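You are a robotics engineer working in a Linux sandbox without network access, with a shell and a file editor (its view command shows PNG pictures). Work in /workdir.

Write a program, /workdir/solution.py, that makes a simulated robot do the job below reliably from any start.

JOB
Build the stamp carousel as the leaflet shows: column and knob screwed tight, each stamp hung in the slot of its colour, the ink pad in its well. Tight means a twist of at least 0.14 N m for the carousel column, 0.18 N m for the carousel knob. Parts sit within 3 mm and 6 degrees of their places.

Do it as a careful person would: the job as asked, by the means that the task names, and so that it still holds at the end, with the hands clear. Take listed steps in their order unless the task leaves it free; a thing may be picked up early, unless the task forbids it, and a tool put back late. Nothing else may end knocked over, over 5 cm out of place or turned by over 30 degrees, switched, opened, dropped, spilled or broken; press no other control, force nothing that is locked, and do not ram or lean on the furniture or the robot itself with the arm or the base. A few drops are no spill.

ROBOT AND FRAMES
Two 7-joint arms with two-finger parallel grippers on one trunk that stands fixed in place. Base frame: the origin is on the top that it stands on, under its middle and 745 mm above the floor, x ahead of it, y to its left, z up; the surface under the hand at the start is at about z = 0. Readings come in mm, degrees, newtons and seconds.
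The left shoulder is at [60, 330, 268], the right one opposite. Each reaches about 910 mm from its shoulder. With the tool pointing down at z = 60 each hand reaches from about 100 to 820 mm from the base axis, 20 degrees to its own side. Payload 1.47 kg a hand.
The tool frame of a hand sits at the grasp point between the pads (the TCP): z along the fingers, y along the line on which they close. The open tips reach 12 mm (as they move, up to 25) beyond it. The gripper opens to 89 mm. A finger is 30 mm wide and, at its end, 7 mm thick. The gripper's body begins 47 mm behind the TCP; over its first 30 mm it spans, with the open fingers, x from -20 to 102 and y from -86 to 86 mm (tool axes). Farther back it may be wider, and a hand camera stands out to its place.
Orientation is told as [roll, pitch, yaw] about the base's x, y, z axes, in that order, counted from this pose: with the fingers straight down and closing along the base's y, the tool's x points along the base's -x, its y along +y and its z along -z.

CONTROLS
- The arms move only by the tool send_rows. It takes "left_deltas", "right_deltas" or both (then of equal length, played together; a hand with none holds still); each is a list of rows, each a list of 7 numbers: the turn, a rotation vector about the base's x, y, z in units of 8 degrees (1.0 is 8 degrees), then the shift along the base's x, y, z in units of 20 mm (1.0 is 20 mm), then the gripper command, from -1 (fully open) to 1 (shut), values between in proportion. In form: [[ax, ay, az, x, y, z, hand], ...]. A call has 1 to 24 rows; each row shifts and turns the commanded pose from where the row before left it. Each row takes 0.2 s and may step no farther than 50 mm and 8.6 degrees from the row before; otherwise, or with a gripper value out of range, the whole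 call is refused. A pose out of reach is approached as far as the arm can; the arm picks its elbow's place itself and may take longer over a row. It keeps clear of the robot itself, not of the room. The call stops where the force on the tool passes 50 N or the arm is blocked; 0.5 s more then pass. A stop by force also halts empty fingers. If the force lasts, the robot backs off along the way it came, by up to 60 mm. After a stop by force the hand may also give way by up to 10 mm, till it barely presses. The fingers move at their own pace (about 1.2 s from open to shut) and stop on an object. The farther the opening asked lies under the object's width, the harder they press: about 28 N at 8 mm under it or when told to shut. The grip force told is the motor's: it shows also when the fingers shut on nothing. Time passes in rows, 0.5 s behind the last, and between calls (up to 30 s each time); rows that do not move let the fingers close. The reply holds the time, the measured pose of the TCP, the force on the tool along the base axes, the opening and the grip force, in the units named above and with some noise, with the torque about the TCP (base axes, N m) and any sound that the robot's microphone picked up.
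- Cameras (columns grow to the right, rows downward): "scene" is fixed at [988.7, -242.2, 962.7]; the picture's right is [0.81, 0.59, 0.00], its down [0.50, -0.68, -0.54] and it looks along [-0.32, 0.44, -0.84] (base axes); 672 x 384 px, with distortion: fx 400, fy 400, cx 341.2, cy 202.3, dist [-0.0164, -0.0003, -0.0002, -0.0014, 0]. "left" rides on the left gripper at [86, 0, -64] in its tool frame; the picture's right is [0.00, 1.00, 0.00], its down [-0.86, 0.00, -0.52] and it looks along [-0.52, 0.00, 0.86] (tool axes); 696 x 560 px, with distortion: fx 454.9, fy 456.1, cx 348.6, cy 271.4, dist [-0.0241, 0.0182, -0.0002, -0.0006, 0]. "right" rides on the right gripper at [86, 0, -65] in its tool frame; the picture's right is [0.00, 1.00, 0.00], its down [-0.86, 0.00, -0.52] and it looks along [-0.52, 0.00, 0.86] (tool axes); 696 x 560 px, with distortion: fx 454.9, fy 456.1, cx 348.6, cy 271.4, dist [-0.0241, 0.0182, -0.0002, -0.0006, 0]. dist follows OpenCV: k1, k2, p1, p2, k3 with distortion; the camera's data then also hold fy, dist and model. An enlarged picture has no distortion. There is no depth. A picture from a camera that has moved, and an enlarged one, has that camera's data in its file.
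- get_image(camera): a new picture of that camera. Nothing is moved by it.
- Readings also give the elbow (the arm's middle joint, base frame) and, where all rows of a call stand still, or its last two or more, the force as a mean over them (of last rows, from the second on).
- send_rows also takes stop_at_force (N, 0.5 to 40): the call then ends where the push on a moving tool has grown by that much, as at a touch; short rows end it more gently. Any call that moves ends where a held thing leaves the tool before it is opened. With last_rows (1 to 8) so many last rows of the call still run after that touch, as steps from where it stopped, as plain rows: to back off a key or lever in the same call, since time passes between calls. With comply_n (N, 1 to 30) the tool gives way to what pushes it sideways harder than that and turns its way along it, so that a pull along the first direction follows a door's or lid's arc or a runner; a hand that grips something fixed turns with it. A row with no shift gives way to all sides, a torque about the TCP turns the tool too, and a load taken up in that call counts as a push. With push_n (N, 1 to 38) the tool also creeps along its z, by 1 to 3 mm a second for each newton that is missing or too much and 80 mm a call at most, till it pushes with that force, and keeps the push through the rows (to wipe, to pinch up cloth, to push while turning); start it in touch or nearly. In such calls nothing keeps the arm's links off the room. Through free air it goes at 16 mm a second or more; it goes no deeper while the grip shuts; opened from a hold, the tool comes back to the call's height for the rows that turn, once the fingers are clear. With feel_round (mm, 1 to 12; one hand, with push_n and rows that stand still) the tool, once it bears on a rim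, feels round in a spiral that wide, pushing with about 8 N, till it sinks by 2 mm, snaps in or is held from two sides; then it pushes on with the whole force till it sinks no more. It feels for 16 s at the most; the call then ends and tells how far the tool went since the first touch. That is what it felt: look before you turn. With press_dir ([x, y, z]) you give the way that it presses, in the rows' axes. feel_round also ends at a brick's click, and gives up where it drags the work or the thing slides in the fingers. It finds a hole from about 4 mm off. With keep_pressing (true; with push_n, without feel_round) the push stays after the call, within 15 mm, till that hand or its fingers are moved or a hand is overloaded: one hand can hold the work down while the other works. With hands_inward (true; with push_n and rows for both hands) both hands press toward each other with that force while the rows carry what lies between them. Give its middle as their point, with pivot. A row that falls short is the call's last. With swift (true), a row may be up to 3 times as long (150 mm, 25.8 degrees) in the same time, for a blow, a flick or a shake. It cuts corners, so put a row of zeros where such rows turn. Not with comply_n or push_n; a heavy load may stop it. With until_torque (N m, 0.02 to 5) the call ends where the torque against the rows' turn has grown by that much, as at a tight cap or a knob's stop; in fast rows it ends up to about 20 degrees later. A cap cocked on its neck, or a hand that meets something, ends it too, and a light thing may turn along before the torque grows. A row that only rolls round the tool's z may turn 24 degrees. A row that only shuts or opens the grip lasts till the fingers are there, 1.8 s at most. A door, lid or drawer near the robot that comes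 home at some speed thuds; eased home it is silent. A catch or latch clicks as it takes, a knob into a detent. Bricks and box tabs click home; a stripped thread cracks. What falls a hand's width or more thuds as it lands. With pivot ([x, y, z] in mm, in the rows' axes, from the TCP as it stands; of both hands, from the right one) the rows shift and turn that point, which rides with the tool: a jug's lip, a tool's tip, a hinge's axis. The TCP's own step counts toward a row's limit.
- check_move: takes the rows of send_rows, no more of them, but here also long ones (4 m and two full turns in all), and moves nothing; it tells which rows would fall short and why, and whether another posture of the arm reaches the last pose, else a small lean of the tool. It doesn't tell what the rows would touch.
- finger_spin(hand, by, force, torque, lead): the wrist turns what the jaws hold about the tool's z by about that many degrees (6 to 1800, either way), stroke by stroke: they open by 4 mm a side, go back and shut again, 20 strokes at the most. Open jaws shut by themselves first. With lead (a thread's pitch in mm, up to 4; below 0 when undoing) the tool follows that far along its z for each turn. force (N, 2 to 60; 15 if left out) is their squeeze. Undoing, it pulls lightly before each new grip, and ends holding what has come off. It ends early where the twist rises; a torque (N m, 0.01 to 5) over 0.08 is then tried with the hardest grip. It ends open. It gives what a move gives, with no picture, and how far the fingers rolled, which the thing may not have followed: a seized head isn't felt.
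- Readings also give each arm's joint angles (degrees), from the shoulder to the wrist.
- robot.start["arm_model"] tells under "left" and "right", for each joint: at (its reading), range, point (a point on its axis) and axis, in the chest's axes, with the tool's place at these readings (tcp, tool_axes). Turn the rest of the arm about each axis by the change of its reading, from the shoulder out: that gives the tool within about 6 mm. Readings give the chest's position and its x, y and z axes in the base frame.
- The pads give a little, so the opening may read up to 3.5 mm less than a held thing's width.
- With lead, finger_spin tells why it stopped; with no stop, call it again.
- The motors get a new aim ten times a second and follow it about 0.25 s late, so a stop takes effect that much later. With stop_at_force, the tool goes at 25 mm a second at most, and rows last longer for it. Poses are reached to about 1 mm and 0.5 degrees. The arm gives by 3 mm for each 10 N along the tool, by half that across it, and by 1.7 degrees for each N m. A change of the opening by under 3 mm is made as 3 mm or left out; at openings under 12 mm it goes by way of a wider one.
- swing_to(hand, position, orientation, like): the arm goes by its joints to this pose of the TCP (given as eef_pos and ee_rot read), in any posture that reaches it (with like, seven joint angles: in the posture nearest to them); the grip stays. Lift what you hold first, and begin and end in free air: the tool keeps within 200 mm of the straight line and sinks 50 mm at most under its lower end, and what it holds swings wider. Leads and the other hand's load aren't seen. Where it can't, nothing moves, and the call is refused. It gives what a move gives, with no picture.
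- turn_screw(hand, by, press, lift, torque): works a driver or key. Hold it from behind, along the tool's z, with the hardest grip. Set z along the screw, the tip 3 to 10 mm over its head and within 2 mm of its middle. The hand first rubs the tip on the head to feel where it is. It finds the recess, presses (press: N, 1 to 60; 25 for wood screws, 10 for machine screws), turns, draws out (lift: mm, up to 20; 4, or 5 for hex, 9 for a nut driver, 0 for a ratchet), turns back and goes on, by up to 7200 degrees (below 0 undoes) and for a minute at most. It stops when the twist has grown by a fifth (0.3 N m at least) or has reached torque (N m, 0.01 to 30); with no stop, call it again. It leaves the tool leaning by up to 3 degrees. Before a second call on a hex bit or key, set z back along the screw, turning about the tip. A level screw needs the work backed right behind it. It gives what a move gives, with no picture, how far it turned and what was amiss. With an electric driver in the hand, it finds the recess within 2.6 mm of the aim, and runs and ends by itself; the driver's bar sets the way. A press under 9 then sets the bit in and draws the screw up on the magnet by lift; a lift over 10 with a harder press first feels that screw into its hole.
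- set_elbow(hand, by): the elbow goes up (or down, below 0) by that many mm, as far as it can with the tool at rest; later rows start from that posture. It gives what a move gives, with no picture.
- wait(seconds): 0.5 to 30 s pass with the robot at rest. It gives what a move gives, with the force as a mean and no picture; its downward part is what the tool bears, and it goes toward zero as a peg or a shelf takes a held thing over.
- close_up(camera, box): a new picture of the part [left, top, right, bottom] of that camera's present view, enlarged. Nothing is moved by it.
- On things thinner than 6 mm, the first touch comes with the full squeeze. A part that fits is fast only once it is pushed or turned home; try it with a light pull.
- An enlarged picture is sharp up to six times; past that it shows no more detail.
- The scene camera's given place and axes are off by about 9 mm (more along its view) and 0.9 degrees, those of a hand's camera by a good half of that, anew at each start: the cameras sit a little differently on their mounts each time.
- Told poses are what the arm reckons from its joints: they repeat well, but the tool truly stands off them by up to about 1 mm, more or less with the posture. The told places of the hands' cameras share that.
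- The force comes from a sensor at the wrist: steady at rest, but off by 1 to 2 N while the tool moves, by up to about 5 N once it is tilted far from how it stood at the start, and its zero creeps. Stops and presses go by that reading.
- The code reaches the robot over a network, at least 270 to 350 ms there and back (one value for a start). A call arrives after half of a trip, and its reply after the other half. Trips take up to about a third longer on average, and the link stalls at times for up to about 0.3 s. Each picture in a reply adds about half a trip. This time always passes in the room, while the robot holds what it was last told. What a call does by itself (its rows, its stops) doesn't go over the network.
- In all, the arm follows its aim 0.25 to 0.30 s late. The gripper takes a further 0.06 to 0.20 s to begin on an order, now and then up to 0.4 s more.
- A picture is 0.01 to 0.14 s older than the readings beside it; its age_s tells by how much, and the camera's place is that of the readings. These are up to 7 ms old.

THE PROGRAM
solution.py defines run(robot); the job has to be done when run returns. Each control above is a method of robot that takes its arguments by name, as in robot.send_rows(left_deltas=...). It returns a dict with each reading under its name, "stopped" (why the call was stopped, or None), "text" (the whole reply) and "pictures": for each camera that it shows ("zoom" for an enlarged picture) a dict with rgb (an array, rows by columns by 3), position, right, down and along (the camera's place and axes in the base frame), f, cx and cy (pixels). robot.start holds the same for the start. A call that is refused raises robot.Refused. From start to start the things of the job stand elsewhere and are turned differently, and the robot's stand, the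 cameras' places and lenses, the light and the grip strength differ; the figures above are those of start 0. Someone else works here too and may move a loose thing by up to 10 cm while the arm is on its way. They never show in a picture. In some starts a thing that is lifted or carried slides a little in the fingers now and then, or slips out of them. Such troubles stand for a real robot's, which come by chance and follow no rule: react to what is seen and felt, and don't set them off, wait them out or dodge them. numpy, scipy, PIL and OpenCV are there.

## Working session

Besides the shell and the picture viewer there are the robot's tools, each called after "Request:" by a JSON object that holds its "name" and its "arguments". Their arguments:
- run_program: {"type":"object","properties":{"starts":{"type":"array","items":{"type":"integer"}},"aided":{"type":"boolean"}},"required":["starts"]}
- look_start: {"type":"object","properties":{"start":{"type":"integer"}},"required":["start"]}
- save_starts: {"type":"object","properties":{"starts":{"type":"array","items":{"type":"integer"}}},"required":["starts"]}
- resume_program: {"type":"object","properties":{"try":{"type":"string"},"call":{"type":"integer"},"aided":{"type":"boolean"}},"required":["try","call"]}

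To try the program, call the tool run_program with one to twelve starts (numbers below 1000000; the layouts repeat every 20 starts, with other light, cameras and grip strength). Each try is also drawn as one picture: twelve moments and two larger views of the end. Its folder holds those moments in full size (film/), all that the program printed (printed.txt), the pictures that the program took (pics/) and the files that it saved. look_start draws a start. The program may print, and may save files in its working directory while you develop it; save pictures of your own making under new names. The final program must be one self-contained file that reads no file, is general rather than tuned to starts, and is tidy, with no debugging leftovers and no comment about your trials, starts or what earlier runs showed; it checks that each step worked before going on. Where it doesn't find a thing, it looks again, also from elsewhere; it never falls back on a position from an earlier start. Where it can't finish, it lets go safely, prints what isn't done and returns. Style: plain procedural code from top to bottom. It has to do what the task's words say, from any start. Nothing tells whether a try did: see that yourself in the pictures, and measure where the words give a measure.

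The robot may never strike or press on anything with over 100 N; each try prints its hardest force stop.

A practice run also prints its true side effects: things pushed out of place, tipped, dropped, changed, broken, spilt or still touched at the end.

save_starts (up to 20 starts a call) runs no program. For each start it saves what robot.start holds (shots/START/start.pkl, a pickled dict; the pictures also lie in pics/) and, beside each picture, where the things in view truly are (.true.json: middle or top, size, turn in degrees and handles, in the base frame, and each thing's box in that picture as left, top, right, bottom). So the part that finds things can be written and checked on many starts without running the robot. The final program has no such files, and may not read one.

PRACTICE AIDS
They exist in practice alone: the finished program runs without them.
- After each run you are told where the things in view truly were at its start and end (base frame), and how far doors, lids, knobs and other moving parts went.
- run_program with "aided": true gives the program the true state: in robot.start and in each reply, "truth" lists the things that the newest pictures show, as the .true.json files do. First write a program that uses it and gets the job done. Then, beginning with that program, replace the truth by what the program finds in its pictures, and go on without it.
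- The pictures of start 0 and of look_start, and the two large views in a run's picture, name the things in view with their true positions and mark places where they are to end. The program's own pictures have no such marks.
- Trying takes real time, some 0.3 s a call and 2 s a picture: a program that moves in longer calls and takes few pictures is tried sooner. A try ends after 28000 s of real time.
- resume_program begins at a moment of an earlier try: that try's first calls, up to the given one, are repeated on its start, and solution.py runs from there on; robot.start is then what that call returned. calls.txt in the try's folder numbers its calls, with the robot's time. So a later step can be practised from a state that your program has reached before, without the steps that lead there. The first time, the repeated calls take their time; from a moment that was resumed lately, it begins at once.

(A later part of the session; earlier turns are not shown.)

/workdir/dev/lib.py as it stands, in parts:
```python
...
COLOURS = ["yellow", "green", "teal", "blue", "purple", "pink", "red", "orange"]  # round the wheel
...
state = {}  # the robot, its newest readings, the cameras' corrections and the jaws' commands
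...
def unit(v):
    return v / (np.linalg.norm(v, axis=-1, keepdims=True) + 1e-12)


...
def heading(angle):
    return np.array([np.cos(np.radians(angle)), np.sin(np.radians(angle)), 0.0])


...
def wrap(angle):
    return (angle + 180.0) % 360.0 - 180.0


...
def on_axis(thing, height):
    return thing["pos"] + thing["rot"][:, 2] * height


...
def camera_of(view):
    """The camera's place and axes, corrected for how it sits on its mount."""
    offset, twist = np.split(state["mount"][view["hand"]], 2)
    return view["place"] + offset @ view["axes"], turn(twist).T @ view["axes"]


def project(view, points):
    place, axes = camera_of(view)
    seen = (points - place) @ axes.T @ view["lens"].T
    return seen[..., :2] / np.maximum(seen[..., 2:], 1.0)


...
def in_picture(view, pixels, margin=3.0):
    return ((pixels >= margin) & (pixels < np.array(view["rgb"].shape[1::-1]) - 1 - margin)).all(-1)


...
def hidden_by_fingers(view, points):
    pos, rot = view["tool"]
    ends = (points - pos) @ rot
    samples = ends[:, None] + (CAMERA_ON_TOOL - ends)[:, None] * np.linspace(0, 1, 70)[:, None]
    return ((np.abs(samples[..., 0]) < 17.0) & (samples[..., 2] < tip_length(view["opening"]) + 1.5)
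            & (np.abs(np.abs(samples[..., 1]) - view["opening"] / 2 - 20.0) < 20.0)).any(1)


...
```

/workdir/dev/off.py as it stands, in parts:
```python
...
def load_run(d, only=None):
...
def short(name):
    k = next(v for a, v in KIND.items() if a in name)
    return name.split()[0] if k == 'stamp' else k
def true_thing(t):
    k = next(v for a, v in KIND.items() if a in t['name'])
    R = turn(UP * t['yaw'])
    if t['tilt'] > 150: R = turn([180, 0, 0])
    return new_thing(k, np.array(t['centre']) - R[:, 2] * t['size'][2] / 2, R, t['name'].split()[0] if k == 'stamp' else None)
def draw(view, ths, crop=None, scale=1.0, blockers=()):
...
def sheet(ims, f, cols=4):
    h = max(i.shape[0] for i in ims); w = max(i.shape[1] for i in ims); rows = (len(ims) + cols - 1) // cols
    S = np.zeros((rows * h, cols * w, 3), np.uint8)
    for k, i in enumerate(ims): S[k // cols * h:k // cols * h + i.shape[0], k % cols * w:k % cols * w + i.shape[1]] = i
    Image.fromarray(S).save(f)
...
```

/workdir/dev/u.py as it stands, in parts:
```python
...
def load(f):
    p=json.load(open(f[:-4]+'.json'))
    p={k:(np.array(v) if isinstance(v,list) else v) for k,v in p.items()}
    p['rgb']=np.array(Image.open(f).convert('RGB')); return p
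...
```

View /workdir/v/a.png

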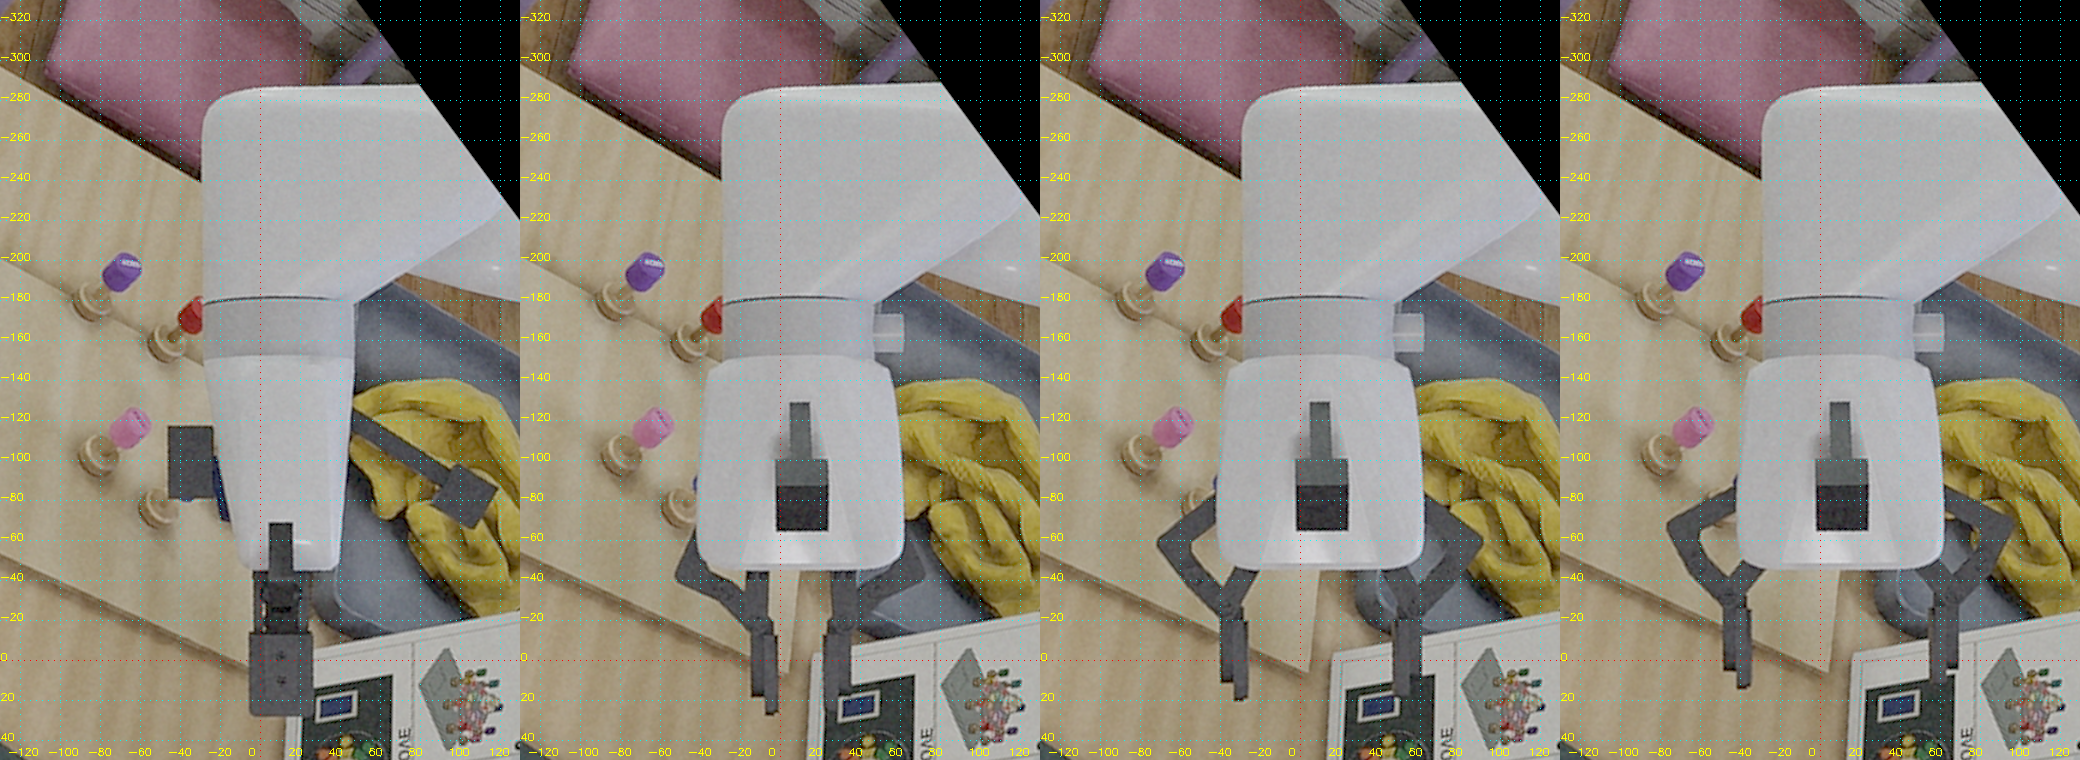

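```bash
cd /workdir
cat > dev/t10.py <<'EOF'
from off import *
import collections
M=pickle.load(open('/workdir/dev/mount008.pkl','rb'))
S=collections.defaultdict(list)
rng=np.random.default_rng(0)
for s in M:
    L,V,T=load_run('/workdir/runs/008_start%d'%s); state['mount']=M[s]
    print(s,{h:np.round(g,2) for h,g in state['gain'].items()})
    for v in V:
        if v['zoom']: continue
        hsv=cv2.cvtColor(cv2.blur(v['rgb'],(3,3)),cv2.COLOR_RGB2HSV)
        def add(n,P):
            px=project(v,P); ok=in_picture(v,px)&~hidden_by_fingers(v,P)&((P-camera_of(v)[0])@camera_of(v)[1][2]>50)
            q=px[ok].round().astype(int); S[n]+=list(hsv[q[:,1],q[:,0]])
        for n,t in T.items():
            th=true_thing(t); k=th['kind']; c=np.array(t['centre']); j=rng.uniform(-1,1,(12,3))
            if t['tilt']>3 and t['tilt']<170: continue
            if k=='stamp': add(short(n),on_axis(th,49)+j*5)
            elif k=='knob': add(k,on_axis(th,26)+j*[7,7,4])
            elif k=='sleeve': add(k,c+j*5)
            elif k=='ring': add(k,c+unit(j*[1,1,0])*10)
            elif k=='dish': add(k,c+j*[17,17,4])
            elif k=='pad': add('label',on_axis(th,20)+j*[12,12,0])
            elif k=='column': add('thread',on_axis(th,112)+j*[1,1,4]); add('colbody',on_axis(th,40)+j*[2,2,30])
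            elif k=='base': add(k,on_axis(th,18)+j*[60,60,0])
            elif k=='wheel':
                for i,cn in enumerate(COLOURS): add('w_'+cn,on_axis(th,5)+heading(t['yaw']+45*i)*38+j[:4]*[3,3,0])
                add('wheel',on_axis(th,5)+np.array([heading(t['yaw']+45*i+22)*62 for i in range(8)]))
        add('wood',np.c_[rng.uniform(400,760,40),np.where(rng.random(40)<.5,rng.uniform(-350,-270,40),rng.uniform(395,420,40)),np.zeros(40)])
        add('leaflet',np.c_[np.full(10,340),rng.uniform(70,420,10),np.full(10,45)])
for n,a in S.items():
    a=np.array(a); h=a[:,0]; m=np.degrees(np.angle(np.exp(1j*np.radians(h)).mean())); h=m+wrap(h-m)
    P=(2,10,50,90,98); print(n.ljust(9),len(a),'H',np.percentile(h,P).round(0),'S',np.percentile(a[:,1],P).round(2),'V',np.percentile(a[:,2],P).round(0))
EOF
cd dev; python3 t10.py
```

```text
1 {'right': array([1.1 , 1.01, 0.89], dtype=float32), 'left': array([1.15, 1.05, 0.95], dtype=float32)}
2 {'right': array([1.07, 0.99, 0.91], dtype=float32), 'left': array([1.26, 1.18, 1.15], dtype=float32)}
4 {'right': array([0.94, 0.8 , 0.65], dtype=float32), 'left': array([1.14, 1.04, 0.91], dtype=float32)}
8 {'right': array([1.09, 1.  , 0.9 ], dtype=float32), 'left': array([1.15, 1.07, 1.02], dtype=float32)}
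10 {'right': array([1.16, 1.07, 0.9 ], dtype=float32), 'left': array([1.43, 1.31, 1.18], dtype=float32)}
13 {'right': array([1.87, 1.77, 1.55], dtype=float32), 'left': array([1.14, 1.02, 0.9 ], dtype=float32)}
16 {'right': array([1.  , 0.94, 0.93], dtype=float32), 'left': array([1.14, 1.08, 1.11], dtype=float32)}
19 {'right': array([1.16, 0.9 , 0.75], dtype=float32), 'left': array([1.28, 1.21, 1.14], dtype=float32)}
base      954 H [ 68.  94. 127. 161. 178.] S [0.07 0.1  0.15 0.21 0.25] V [23. 29. 39. 53. 71.]
ring      819 H [25. 33. 38. 42. 43.] S [0.62 0.7  0.85 0.92 0.98] V [ 34.  84. 131. 224. 279.]
red       308 H [0. 1. 2. 4. 8.] S [0.42 0.65 0.85 0.9  0.93] V [ 89. 106. 129. 142. 160.]
orange    319 H [17. 19. 22. 25. 26.] S [0.85 0.87 0.92 0.96 0.96] V [100. 113. 139. 160. 186.]
yellow    280 H [41. 42. 45. 47. 48.] S [0.85 0.87 0.92 0.96 0.97] V [104. 115. 140. 163. 181.]
green     256 H [ 80. 105. 126. 130. 132.] S [0.17 0.28 0.7  0.76 0.78] V [ 46.  54.  80. 115. 138.]
teal      289 H [153. 169. 176. 182. 187.] S [0.16 0.44 0.82 0.88 0.9 ] V [ 51.  58.  86. 113. 133.]
purple    185 H [-95. -91. -85. -78. -42.] S [0.15 0.35 0.64 0.7  0.72] V [ 66.  70.  89. 115. 136.]
w_yellow  188 H [17. 44. 46. 46. 47.] S [0.53 0.73 0.89 0.92 0.94] V [103. 147. 162. 183. 201.]
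w_green   192 H [120. 122. 127. 130. 132.] S [0.34 0.44 0.63 0.69 0.73] V [ 75.  84.  95. 118. 125.]
w_teal    196 H [171. 173. 175. 180. 181.] S [0.48 0.57 0.77 0.83 0.85] V [ 79.  91.  98. 124. 128.]
w_blue    188 H [-147. -145. -142. -140. -137.] S [0.48 0.56 0.72 0.77 0.79] V [ 82.  89. 105. 126. 143.]
w_purple  188 H [-89. -86. -78. -72.   7.] S [0.1  0.38 0.57 0.62 0.64] V [ 29.  84.  97. 119. 140.]
w_pink    192 H [-25. -23. -16. -11.  -8.] S [0.33 0.4  0.46 0.49 0.5 ] V [ 98. 144. 164. 190. 197.]
w_red     188 H [ 1.  1.  3.  5. 28.] S [0.1  0.68 0.82 0.87 0.88] V [ 25. 120. 136. 164. 172.]
w_orange  192 H [22. 24. 26. 28. 28.] S [0.67 0.75 0.89 0.92 0.94] V [115. 145. 163. 183. 195.]
wheel     381 H [-80. -14.  25.  40.  59.] S [0.04 0.06 0.12 0.21 0.28] V [17. 20. 27. 56. 74.]
sleeve    680 H [15. 26. 34. 39. 41.] S [0.43 0.66 0.89 0.97 0.99] V [  3.  22.  99. 149. 191.]
dish      360 H [35. 36. 38. 40. 42.] S [0.27 0.3  0.37 0.41 0.47] V [ 81. 113. 146. 172. 182.]
label     241 H [-138. -137. -134. -132. -132.] S [0.65 0.71 0.75 0.79 0.81] V [56. 59. 70. 95. 96.]
thread    453 H [-106.   21.   34.   40.   43.] S [0.05 0.09 0.15 0.2  0.23] V [ 80.  93. 118. 166. 195.]
colbody   522 H [27. 31. 34. 36. 40.] S [0.14 0.19 0.51 0.57 0.6 ] V [ 47.  67.  92. 109. 126.]
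knob      555 H [25. 31. 38. 42. 43.] S [0.53 0.68 0.87 0.96 0.97] V [ 78.  87. 130. 221. 290.]
wood      1628 H [30. 31. 34. 35. 41.] S [0.3  0.38 0.48 0.56 0.62] V [ 36. 120. 145. 178. 192.]
leaflet   372 H [-66.  30.  39.  88. 125.] S [0.13 0.17 0.25 0.55 0.82] V [ 14.  18.  65. 158. 173.]
blue      267 H [-140. -140. -137. -130. -103.] S [0.11 0.28 0.79 0.85 0.87] V [ 39.  70. 100. 130. 169.]
pink      166 H [-31. -25. -19. -12.  28.] S [0.34 0.44 0.53 0.6  0.62] V [ 23. 123. 151. 167. 182.]
```

```bash
cd /workdir && cat > dev/t11.py <<'EOF'
from off import *
ims=[]
for s in (1,2,4,8,10,13,16,19):
    L,V,T=load_run('/workdir/runs/008_start%d'%s)
    W=[v for v in V if not v['zoom']]
    v=W[13]
    hsv=cv2.cvtColor(cv2.GaussianBlur(v['rgb'],(0,0),1.0),cv2.COLOR_RGB2HSV)
    S=(np.clip(hsv[...,1],0,1)*255).astype(np.uint8); bg=cv2.resize(cv2.medianBlur(S[::4,::4],41),S.shape[::-1])
    d=np.clip(128+(S.astype(int)-bg)*3,0,255).astype(np.uint8)
    ims+=[cv2.resize(draw(v,[]),None,fx=.7,fy=.7)[:330],cv2.resize(np.dstack([d]*3),None,fx=.7,fy=.7)[:330]]
sheet(ims,'/workdir/v/a.png',4)
EOF
cd dev; python3 t11.py
```

```text
(no output)
```

View /workdir/v/a.png

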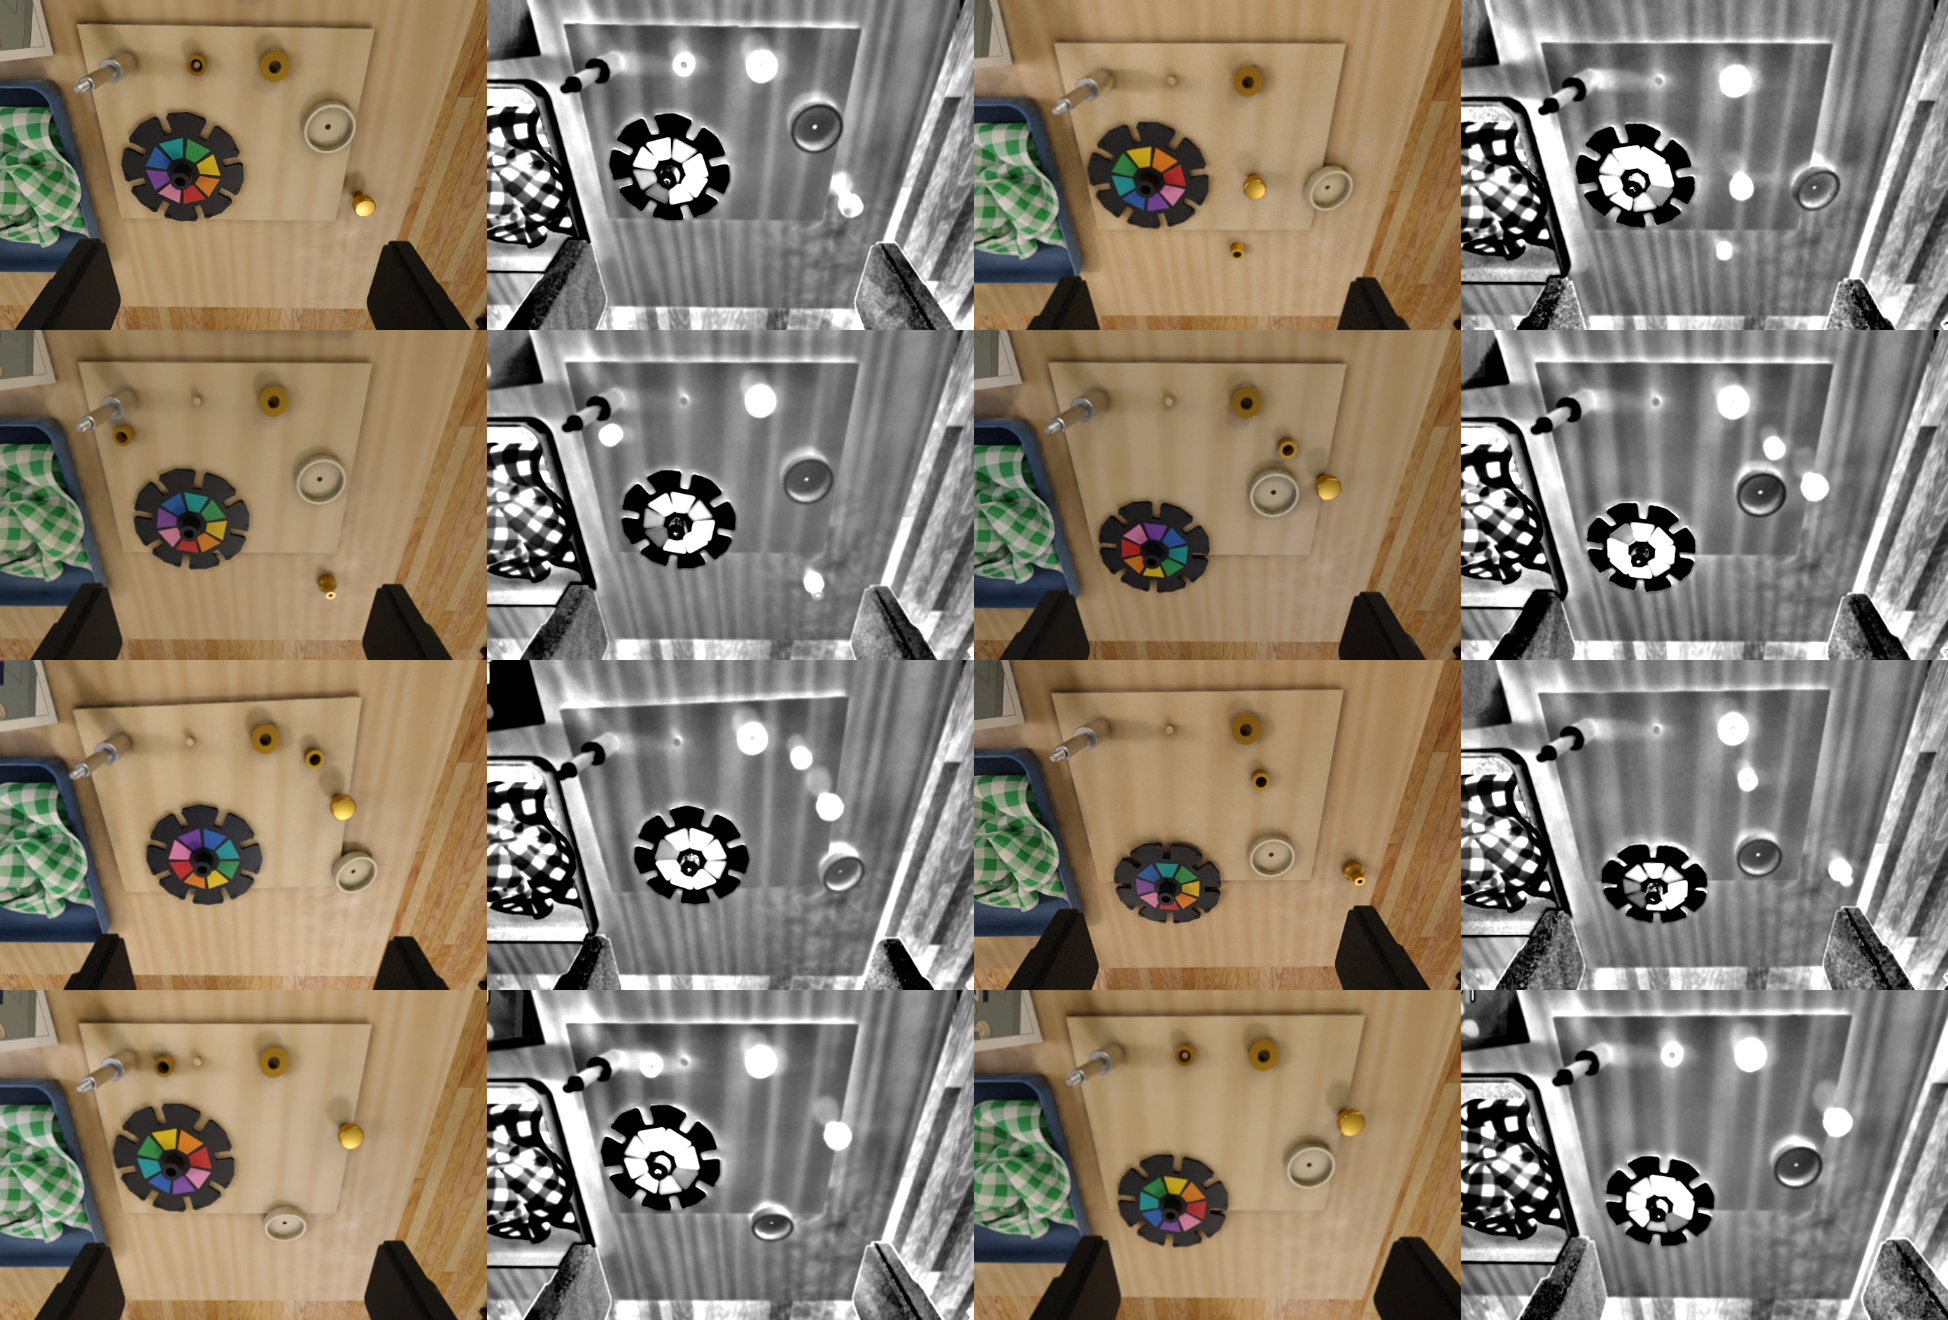

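```bash
cd /workdir && ls && ls dev runs && cat dev/p1.py
```

```text
build.sh
dev
mont.py
pics
runs
shots
snap.py
solution.py
start0
v
dev:
_e.py
cal6.npy
e1.py
e2.py
e3.py
e4.py
e5.py
e6.py
e7.py
layouts.pkl
lib.py
m0.py
meas.py
mount008.pkl
off.py
p1.py
p2.py
p9.py
t1.py
t10.py
t11.py
t2.py
t3.py
t5.py
t6.py
t7.py
t8.py
t9.py
u.py
wrap.py
x0.py

runs:
002_start2
003_start2
004_start2
005_start2
006_start0
007_start0
008_start1
008_start10
008_start13
008_start16
008_start19
008_start2
008_start4
008_start8
009_start19
010_start19
011_start19
012_start19
013_start19
014_start19
015_start19
016_start19
017_start19
018_start0
"""Builds the stamp carousel as its leaflet shows.

The left hand assembles; the right hand passes it the parts that lie beyond its reach.
Every part is found by matching a model of its shape to the hand cameras' pictures, is
measured again in the fingers, and is checked in its place before the next step begins.
Lengths are in mm, angles in degrees, and poses in the robot's base frame.
"""
import cv2
import numpy as np
from scipy.spatial.transform import Rotation

# ---------------------------------------------------------------- the parts

# Round parts as stacked tubes (from height, to height, inner radius, outer radius).
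TUBES = {
    "column": [(0, 49.6, 0, 10.8), (49.6, 102.6, 0, 5.8), (102.6, 118.6, 0, 2.8)],
    "ring": [(0, 8, 6.3, 15)],
    "wheel": [(6, 28, 6.3, 12)],
    "sleeve": [(0, 16, 6.3, 10)],
    "dish": [(0, 14, 25.8, 28.9), (0, 4, 3.35, 25.8)],
    "knob": [(0, 20, 3, 6.6), (20, 31.2, 0, 13.7)],
    "stamp": [(0, 3, 0, 13), (3, 13.3, 0, 13.9), (13.3, 38, 0, 4.5), (38, 58.6, 0, 11)],
}
COLOURS = ["yellow", "green", "teal", "blue", "purple", "pink", "red", "orange"]  # round the wheel
BASE_HALF, BASE_TOP = np.array([130.0, 85.0]), 18.0
STUD, STUD_TOP = np.array([-45.0, 0.0]), 32.0
WELL, WELL_HALF = np.array([85.0, -20.0]), np.array([26.1, 39.1])
PAD_HALF, LABEL_HALF, PAD_TOP = np.array([25.5, 38.5]), np.array([18.0, 30.0]), 20.0
WHEEL_RADIUS, PLATE_TOP, HANG_RADIUS = 75.0, 6.0, 58.0
BOARD_TOP = 8.0

# ---------------------------------------------------------------- the robot

UP = np.array([0.0, 0.0, 1.0])
TOOL_DOWN = np.diag([-1.0, 1.0, -1.0])
FULL_OPENING = 89.0
SHOULDER = {"left": np.array([60.0, 330.0, 268.0]), "right": np.array([60.0, -330.0, 268.0])}
ROLL_SIGN = {"left": 1.0, "right": -1.0}
UPPER_ARM, FOREARM, WRIST_OFFSET, WRIST_TO_TCP = 297.7, 351.2, 76.0, 246.5

state = {}  # the robot, its newest readings, the cameras' corrections and the jaws' commands
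things = {}  # name -> what is known of that thing: kind, pos, rot


class Trouble(Exception):
    """A step did not go as meant; it is looked at again and repeated."""


# ---------------------------------------------------------------- geometry

def unit(v):
    return v / (np.linalg.norm(v, axis=-1, keepdims=True) + 1e-12)


def flat(v):
    return np.array([v[0], v[1], 0.0])


def turn(vector):
    return Rotation.from_rotvec(vector, degrees=True).as_matrix()


def turn_vector(rot):
    return Rotation.from_matrix(rot).as_rotvec(degrees=True)


def heading(angle):
    return np.array([np.cos(np.radians(angle)), np.sin(np.radians(angle)), 0.0])


def bearing(v):
    return np.degrees(np.arctan2(v[1], v[0]))


def wrap(angle):
    return (angle + 180.0) % 360.0 - 180.0


def angle_between(a, b):
    return np.degrees(np.arctan2(np.linalg.norm(np.cross(a, b)), a @ b))


def swing(a, b):
    """The rotation vector of the shortest turn from direction a to direction b."""
    axis = np.cross(a, b)
    if np.linalg.norm(axis) < 1e-9:
        axis = np.cross(a, [0.6, 0.8, 0.0])
    return unit(axis) * angle_between(a, b)


def tool_rot(yaw, lean=(0.0, 0.0, 0.0)):
    return turn(lean) @ turn(UP * yaw) @ TOOL_DOWN


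def yaw_and_lean(rot):
    lean = swing(-UP, rot[:, 2])
    return bearing((turn(lean).T @ rot @ TOOL_DOWN)[:, 0]), lean


def new_thing(kind, pos, rot, colour=None):
    return {"kind": kind, "pos": np.array(pos, float), "rot": np.array(rot, float), "colour": colour}


def on_axis(thing, height):
    return thing["pos"] + thing["rot"][:, 2] * height


def tilt_of(thing):
    return angle_between(thing["rot"][:, 2], UP)


def tip_length(opening):
    """How far the fingertips stand beyond the TCP at this opening."""
    return 25.0 - 13.0 * (max(opening - 15.0, 0.0) / 74.0) ** 2.5


def posture(hand, pos, rot):
    """Estimates the arm's posture at this pose, elbow up; None if it is out of reach."""
    along = rot[:, 2]
    out = unit(flat(pos - SHOULDER[hand]))
    for _ in range(5):
        out = unit(out - (out @ along) * along)
        wrist = pos - WRIST_TO_TCP * along - WRIST_OFFSET * out
        line = wrist - SHOULDER[hand]
        span = np.clip(np.linalg.norm(line), 150.0, UPPER_ARM + FOREARM - 0.1)
        rise = np.arcsin(unit(line)[2]) + np.arccos(
            (UPPER_ARM ** 2 + span ** 2 - FOREARM ** 2) / (2 * UPPER_ARM * span))
        ahead = unit(flat(line))
        elbow = SHOULDER[hand] + UPPER_ARM * (np.cos(rise) * ahead + np.sin(rise) * UP)
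        out = forearm = turn(np.cross(UP, ahead) * 12.75) @ unit(wrist - elbow)
    if span > UPPER_ARM + FOREARM - 14.0:
        return None
    return {"elbow": elbow, "wrist": wrist, "bearing": bearing(ahead),
            "stoop": 79.8 - np.degrees(rise), "bend": angle_between(forearm, along),
            "roll": np.degrees(np.arctan2(forearm @ rot[:, 1], forearm @ rot[:, 0]))}


# ---------------------------------------------------------------- moving

def order(name, **arguments):
    reply = getattr(state["robot"], name)(**arguments)
    if "left_eef_pos" in reply:
        state["readings"] = reply
    return reply


def reading(hand, name):
    return np.array(state["readings"][f"{hand}_{name}"], float)


def tool_pose(hand):
    rot = Rotation.from_euler("xyz", reading(hand, "ee_rot"), degrees=True).as_matrix()
    return reading(hand, "eef_pos"), rot @ TOOL_DOWN


def send(hand, steps, **options):
    """Plays (turn, shift) steps, and returns the last reply; a stop ends them."""
    rows = [[*(np.array(t) / 8.0).tolist(), *(np.array(s) / 20.0).tolist(), state["jaws"][hand]]
            for t, s in steps]
    for first in range(0, len(rows), 24):
        reply = order("send_rows", **{f"{hand}_deltas": rows[first:first + 24]}, **options)
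        if reply["stopped"]:
            break
    return reply


def stand_still(hand, rows, **options):
    return send(hand, [(np.zeros(3), np.zeros(3))] * rows, **options)


def shift(hand, vector, step=20.0, **options):
    count = max(1, int(np.ceil(np.linalg.norm(vector) / step)))
    return send(hand, [(np.zeros(3), np.array(vector) / count)] * count, **options)


def move(hand, pos, rot, via=(), step=40.0):
    """Goes through the points in via to a pose, turning the way that the wrist allows."""
    start, start_rot = tool_pose(hand)
    (yaw, lean), (end_yaw, end_lean) = yaw_and_lean(start_rot), yaw_and_lean(rot)
    sweep, end = wrap(end_yaw - yaw), posture(hand, pos, rot)
    if end:
        roll = end["roll"] - ROLL_SIGN[hand] * reading(hand, "joint angles")[6]
        sweep = roll + wrap(sweep - roll)
    corners = np.array([start, *via, pos], float)
    lengths = np.r_[0.0, np.cumsum(np.linalg.norm(np.diff(corners, axis=0), axis=1) + 1e-6)]
    count = int(np.ceil(max(lengths[-1] / step, (abs(sweep) + np.linalg.norm(end_lean - lean)) / 8.0)))
    steps, last, last_rot = [], start, start_rot
    for f in np.arange(1, count + 1) / count:
        point = np.array([np.interp(f * lengths[-1], lengths, c) for c in corners.T])
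        point_rot = tool_rot(yaw + f * sweep, lean + f * (end_lean - lean))
        steps.append((turn_vector(point_rot @ last_rot.T), point - last))
        last, last_rot = point, point_rot
    reply = send(hand, steps)
    here, here_rot = tool_pose(hand)
    note("move", hand, pos, "err", here - pos, "j", reading(hand, "joint angles"), "est", end and [end["stoop"], end["bend"], end["roll"]])  #DBG
    if reply["stopped"]:
        raise Trouble(reply["stopped"])
    if np.linalg.norm(here - pos) > 6.0 or np.linalg.norm(turn_vector(here_rot @ rot.T)) > 3.0:
        raise Trouble(f"the {hand} arm fell short")


def set_jaws(hand, opening):
    """Asks for this opening, and returns the one that the fingers came to."""
    state["jaws"][hand] = float(np.clip(1.0 - 2.0 * opening / FULL_OPENING, -1.0, 1.0))
    stand_still(hand, 1)
    return float(reading(hand, "opening"))


def raise_elbow(hand):
    """A high elbow keeps the upper arm off the leaflet and the wrist within its range."""
    if abs(reading(hand, "joint angles")[2]) > 14.0:
        order("set_elbow", hand=hand, by=120)
```

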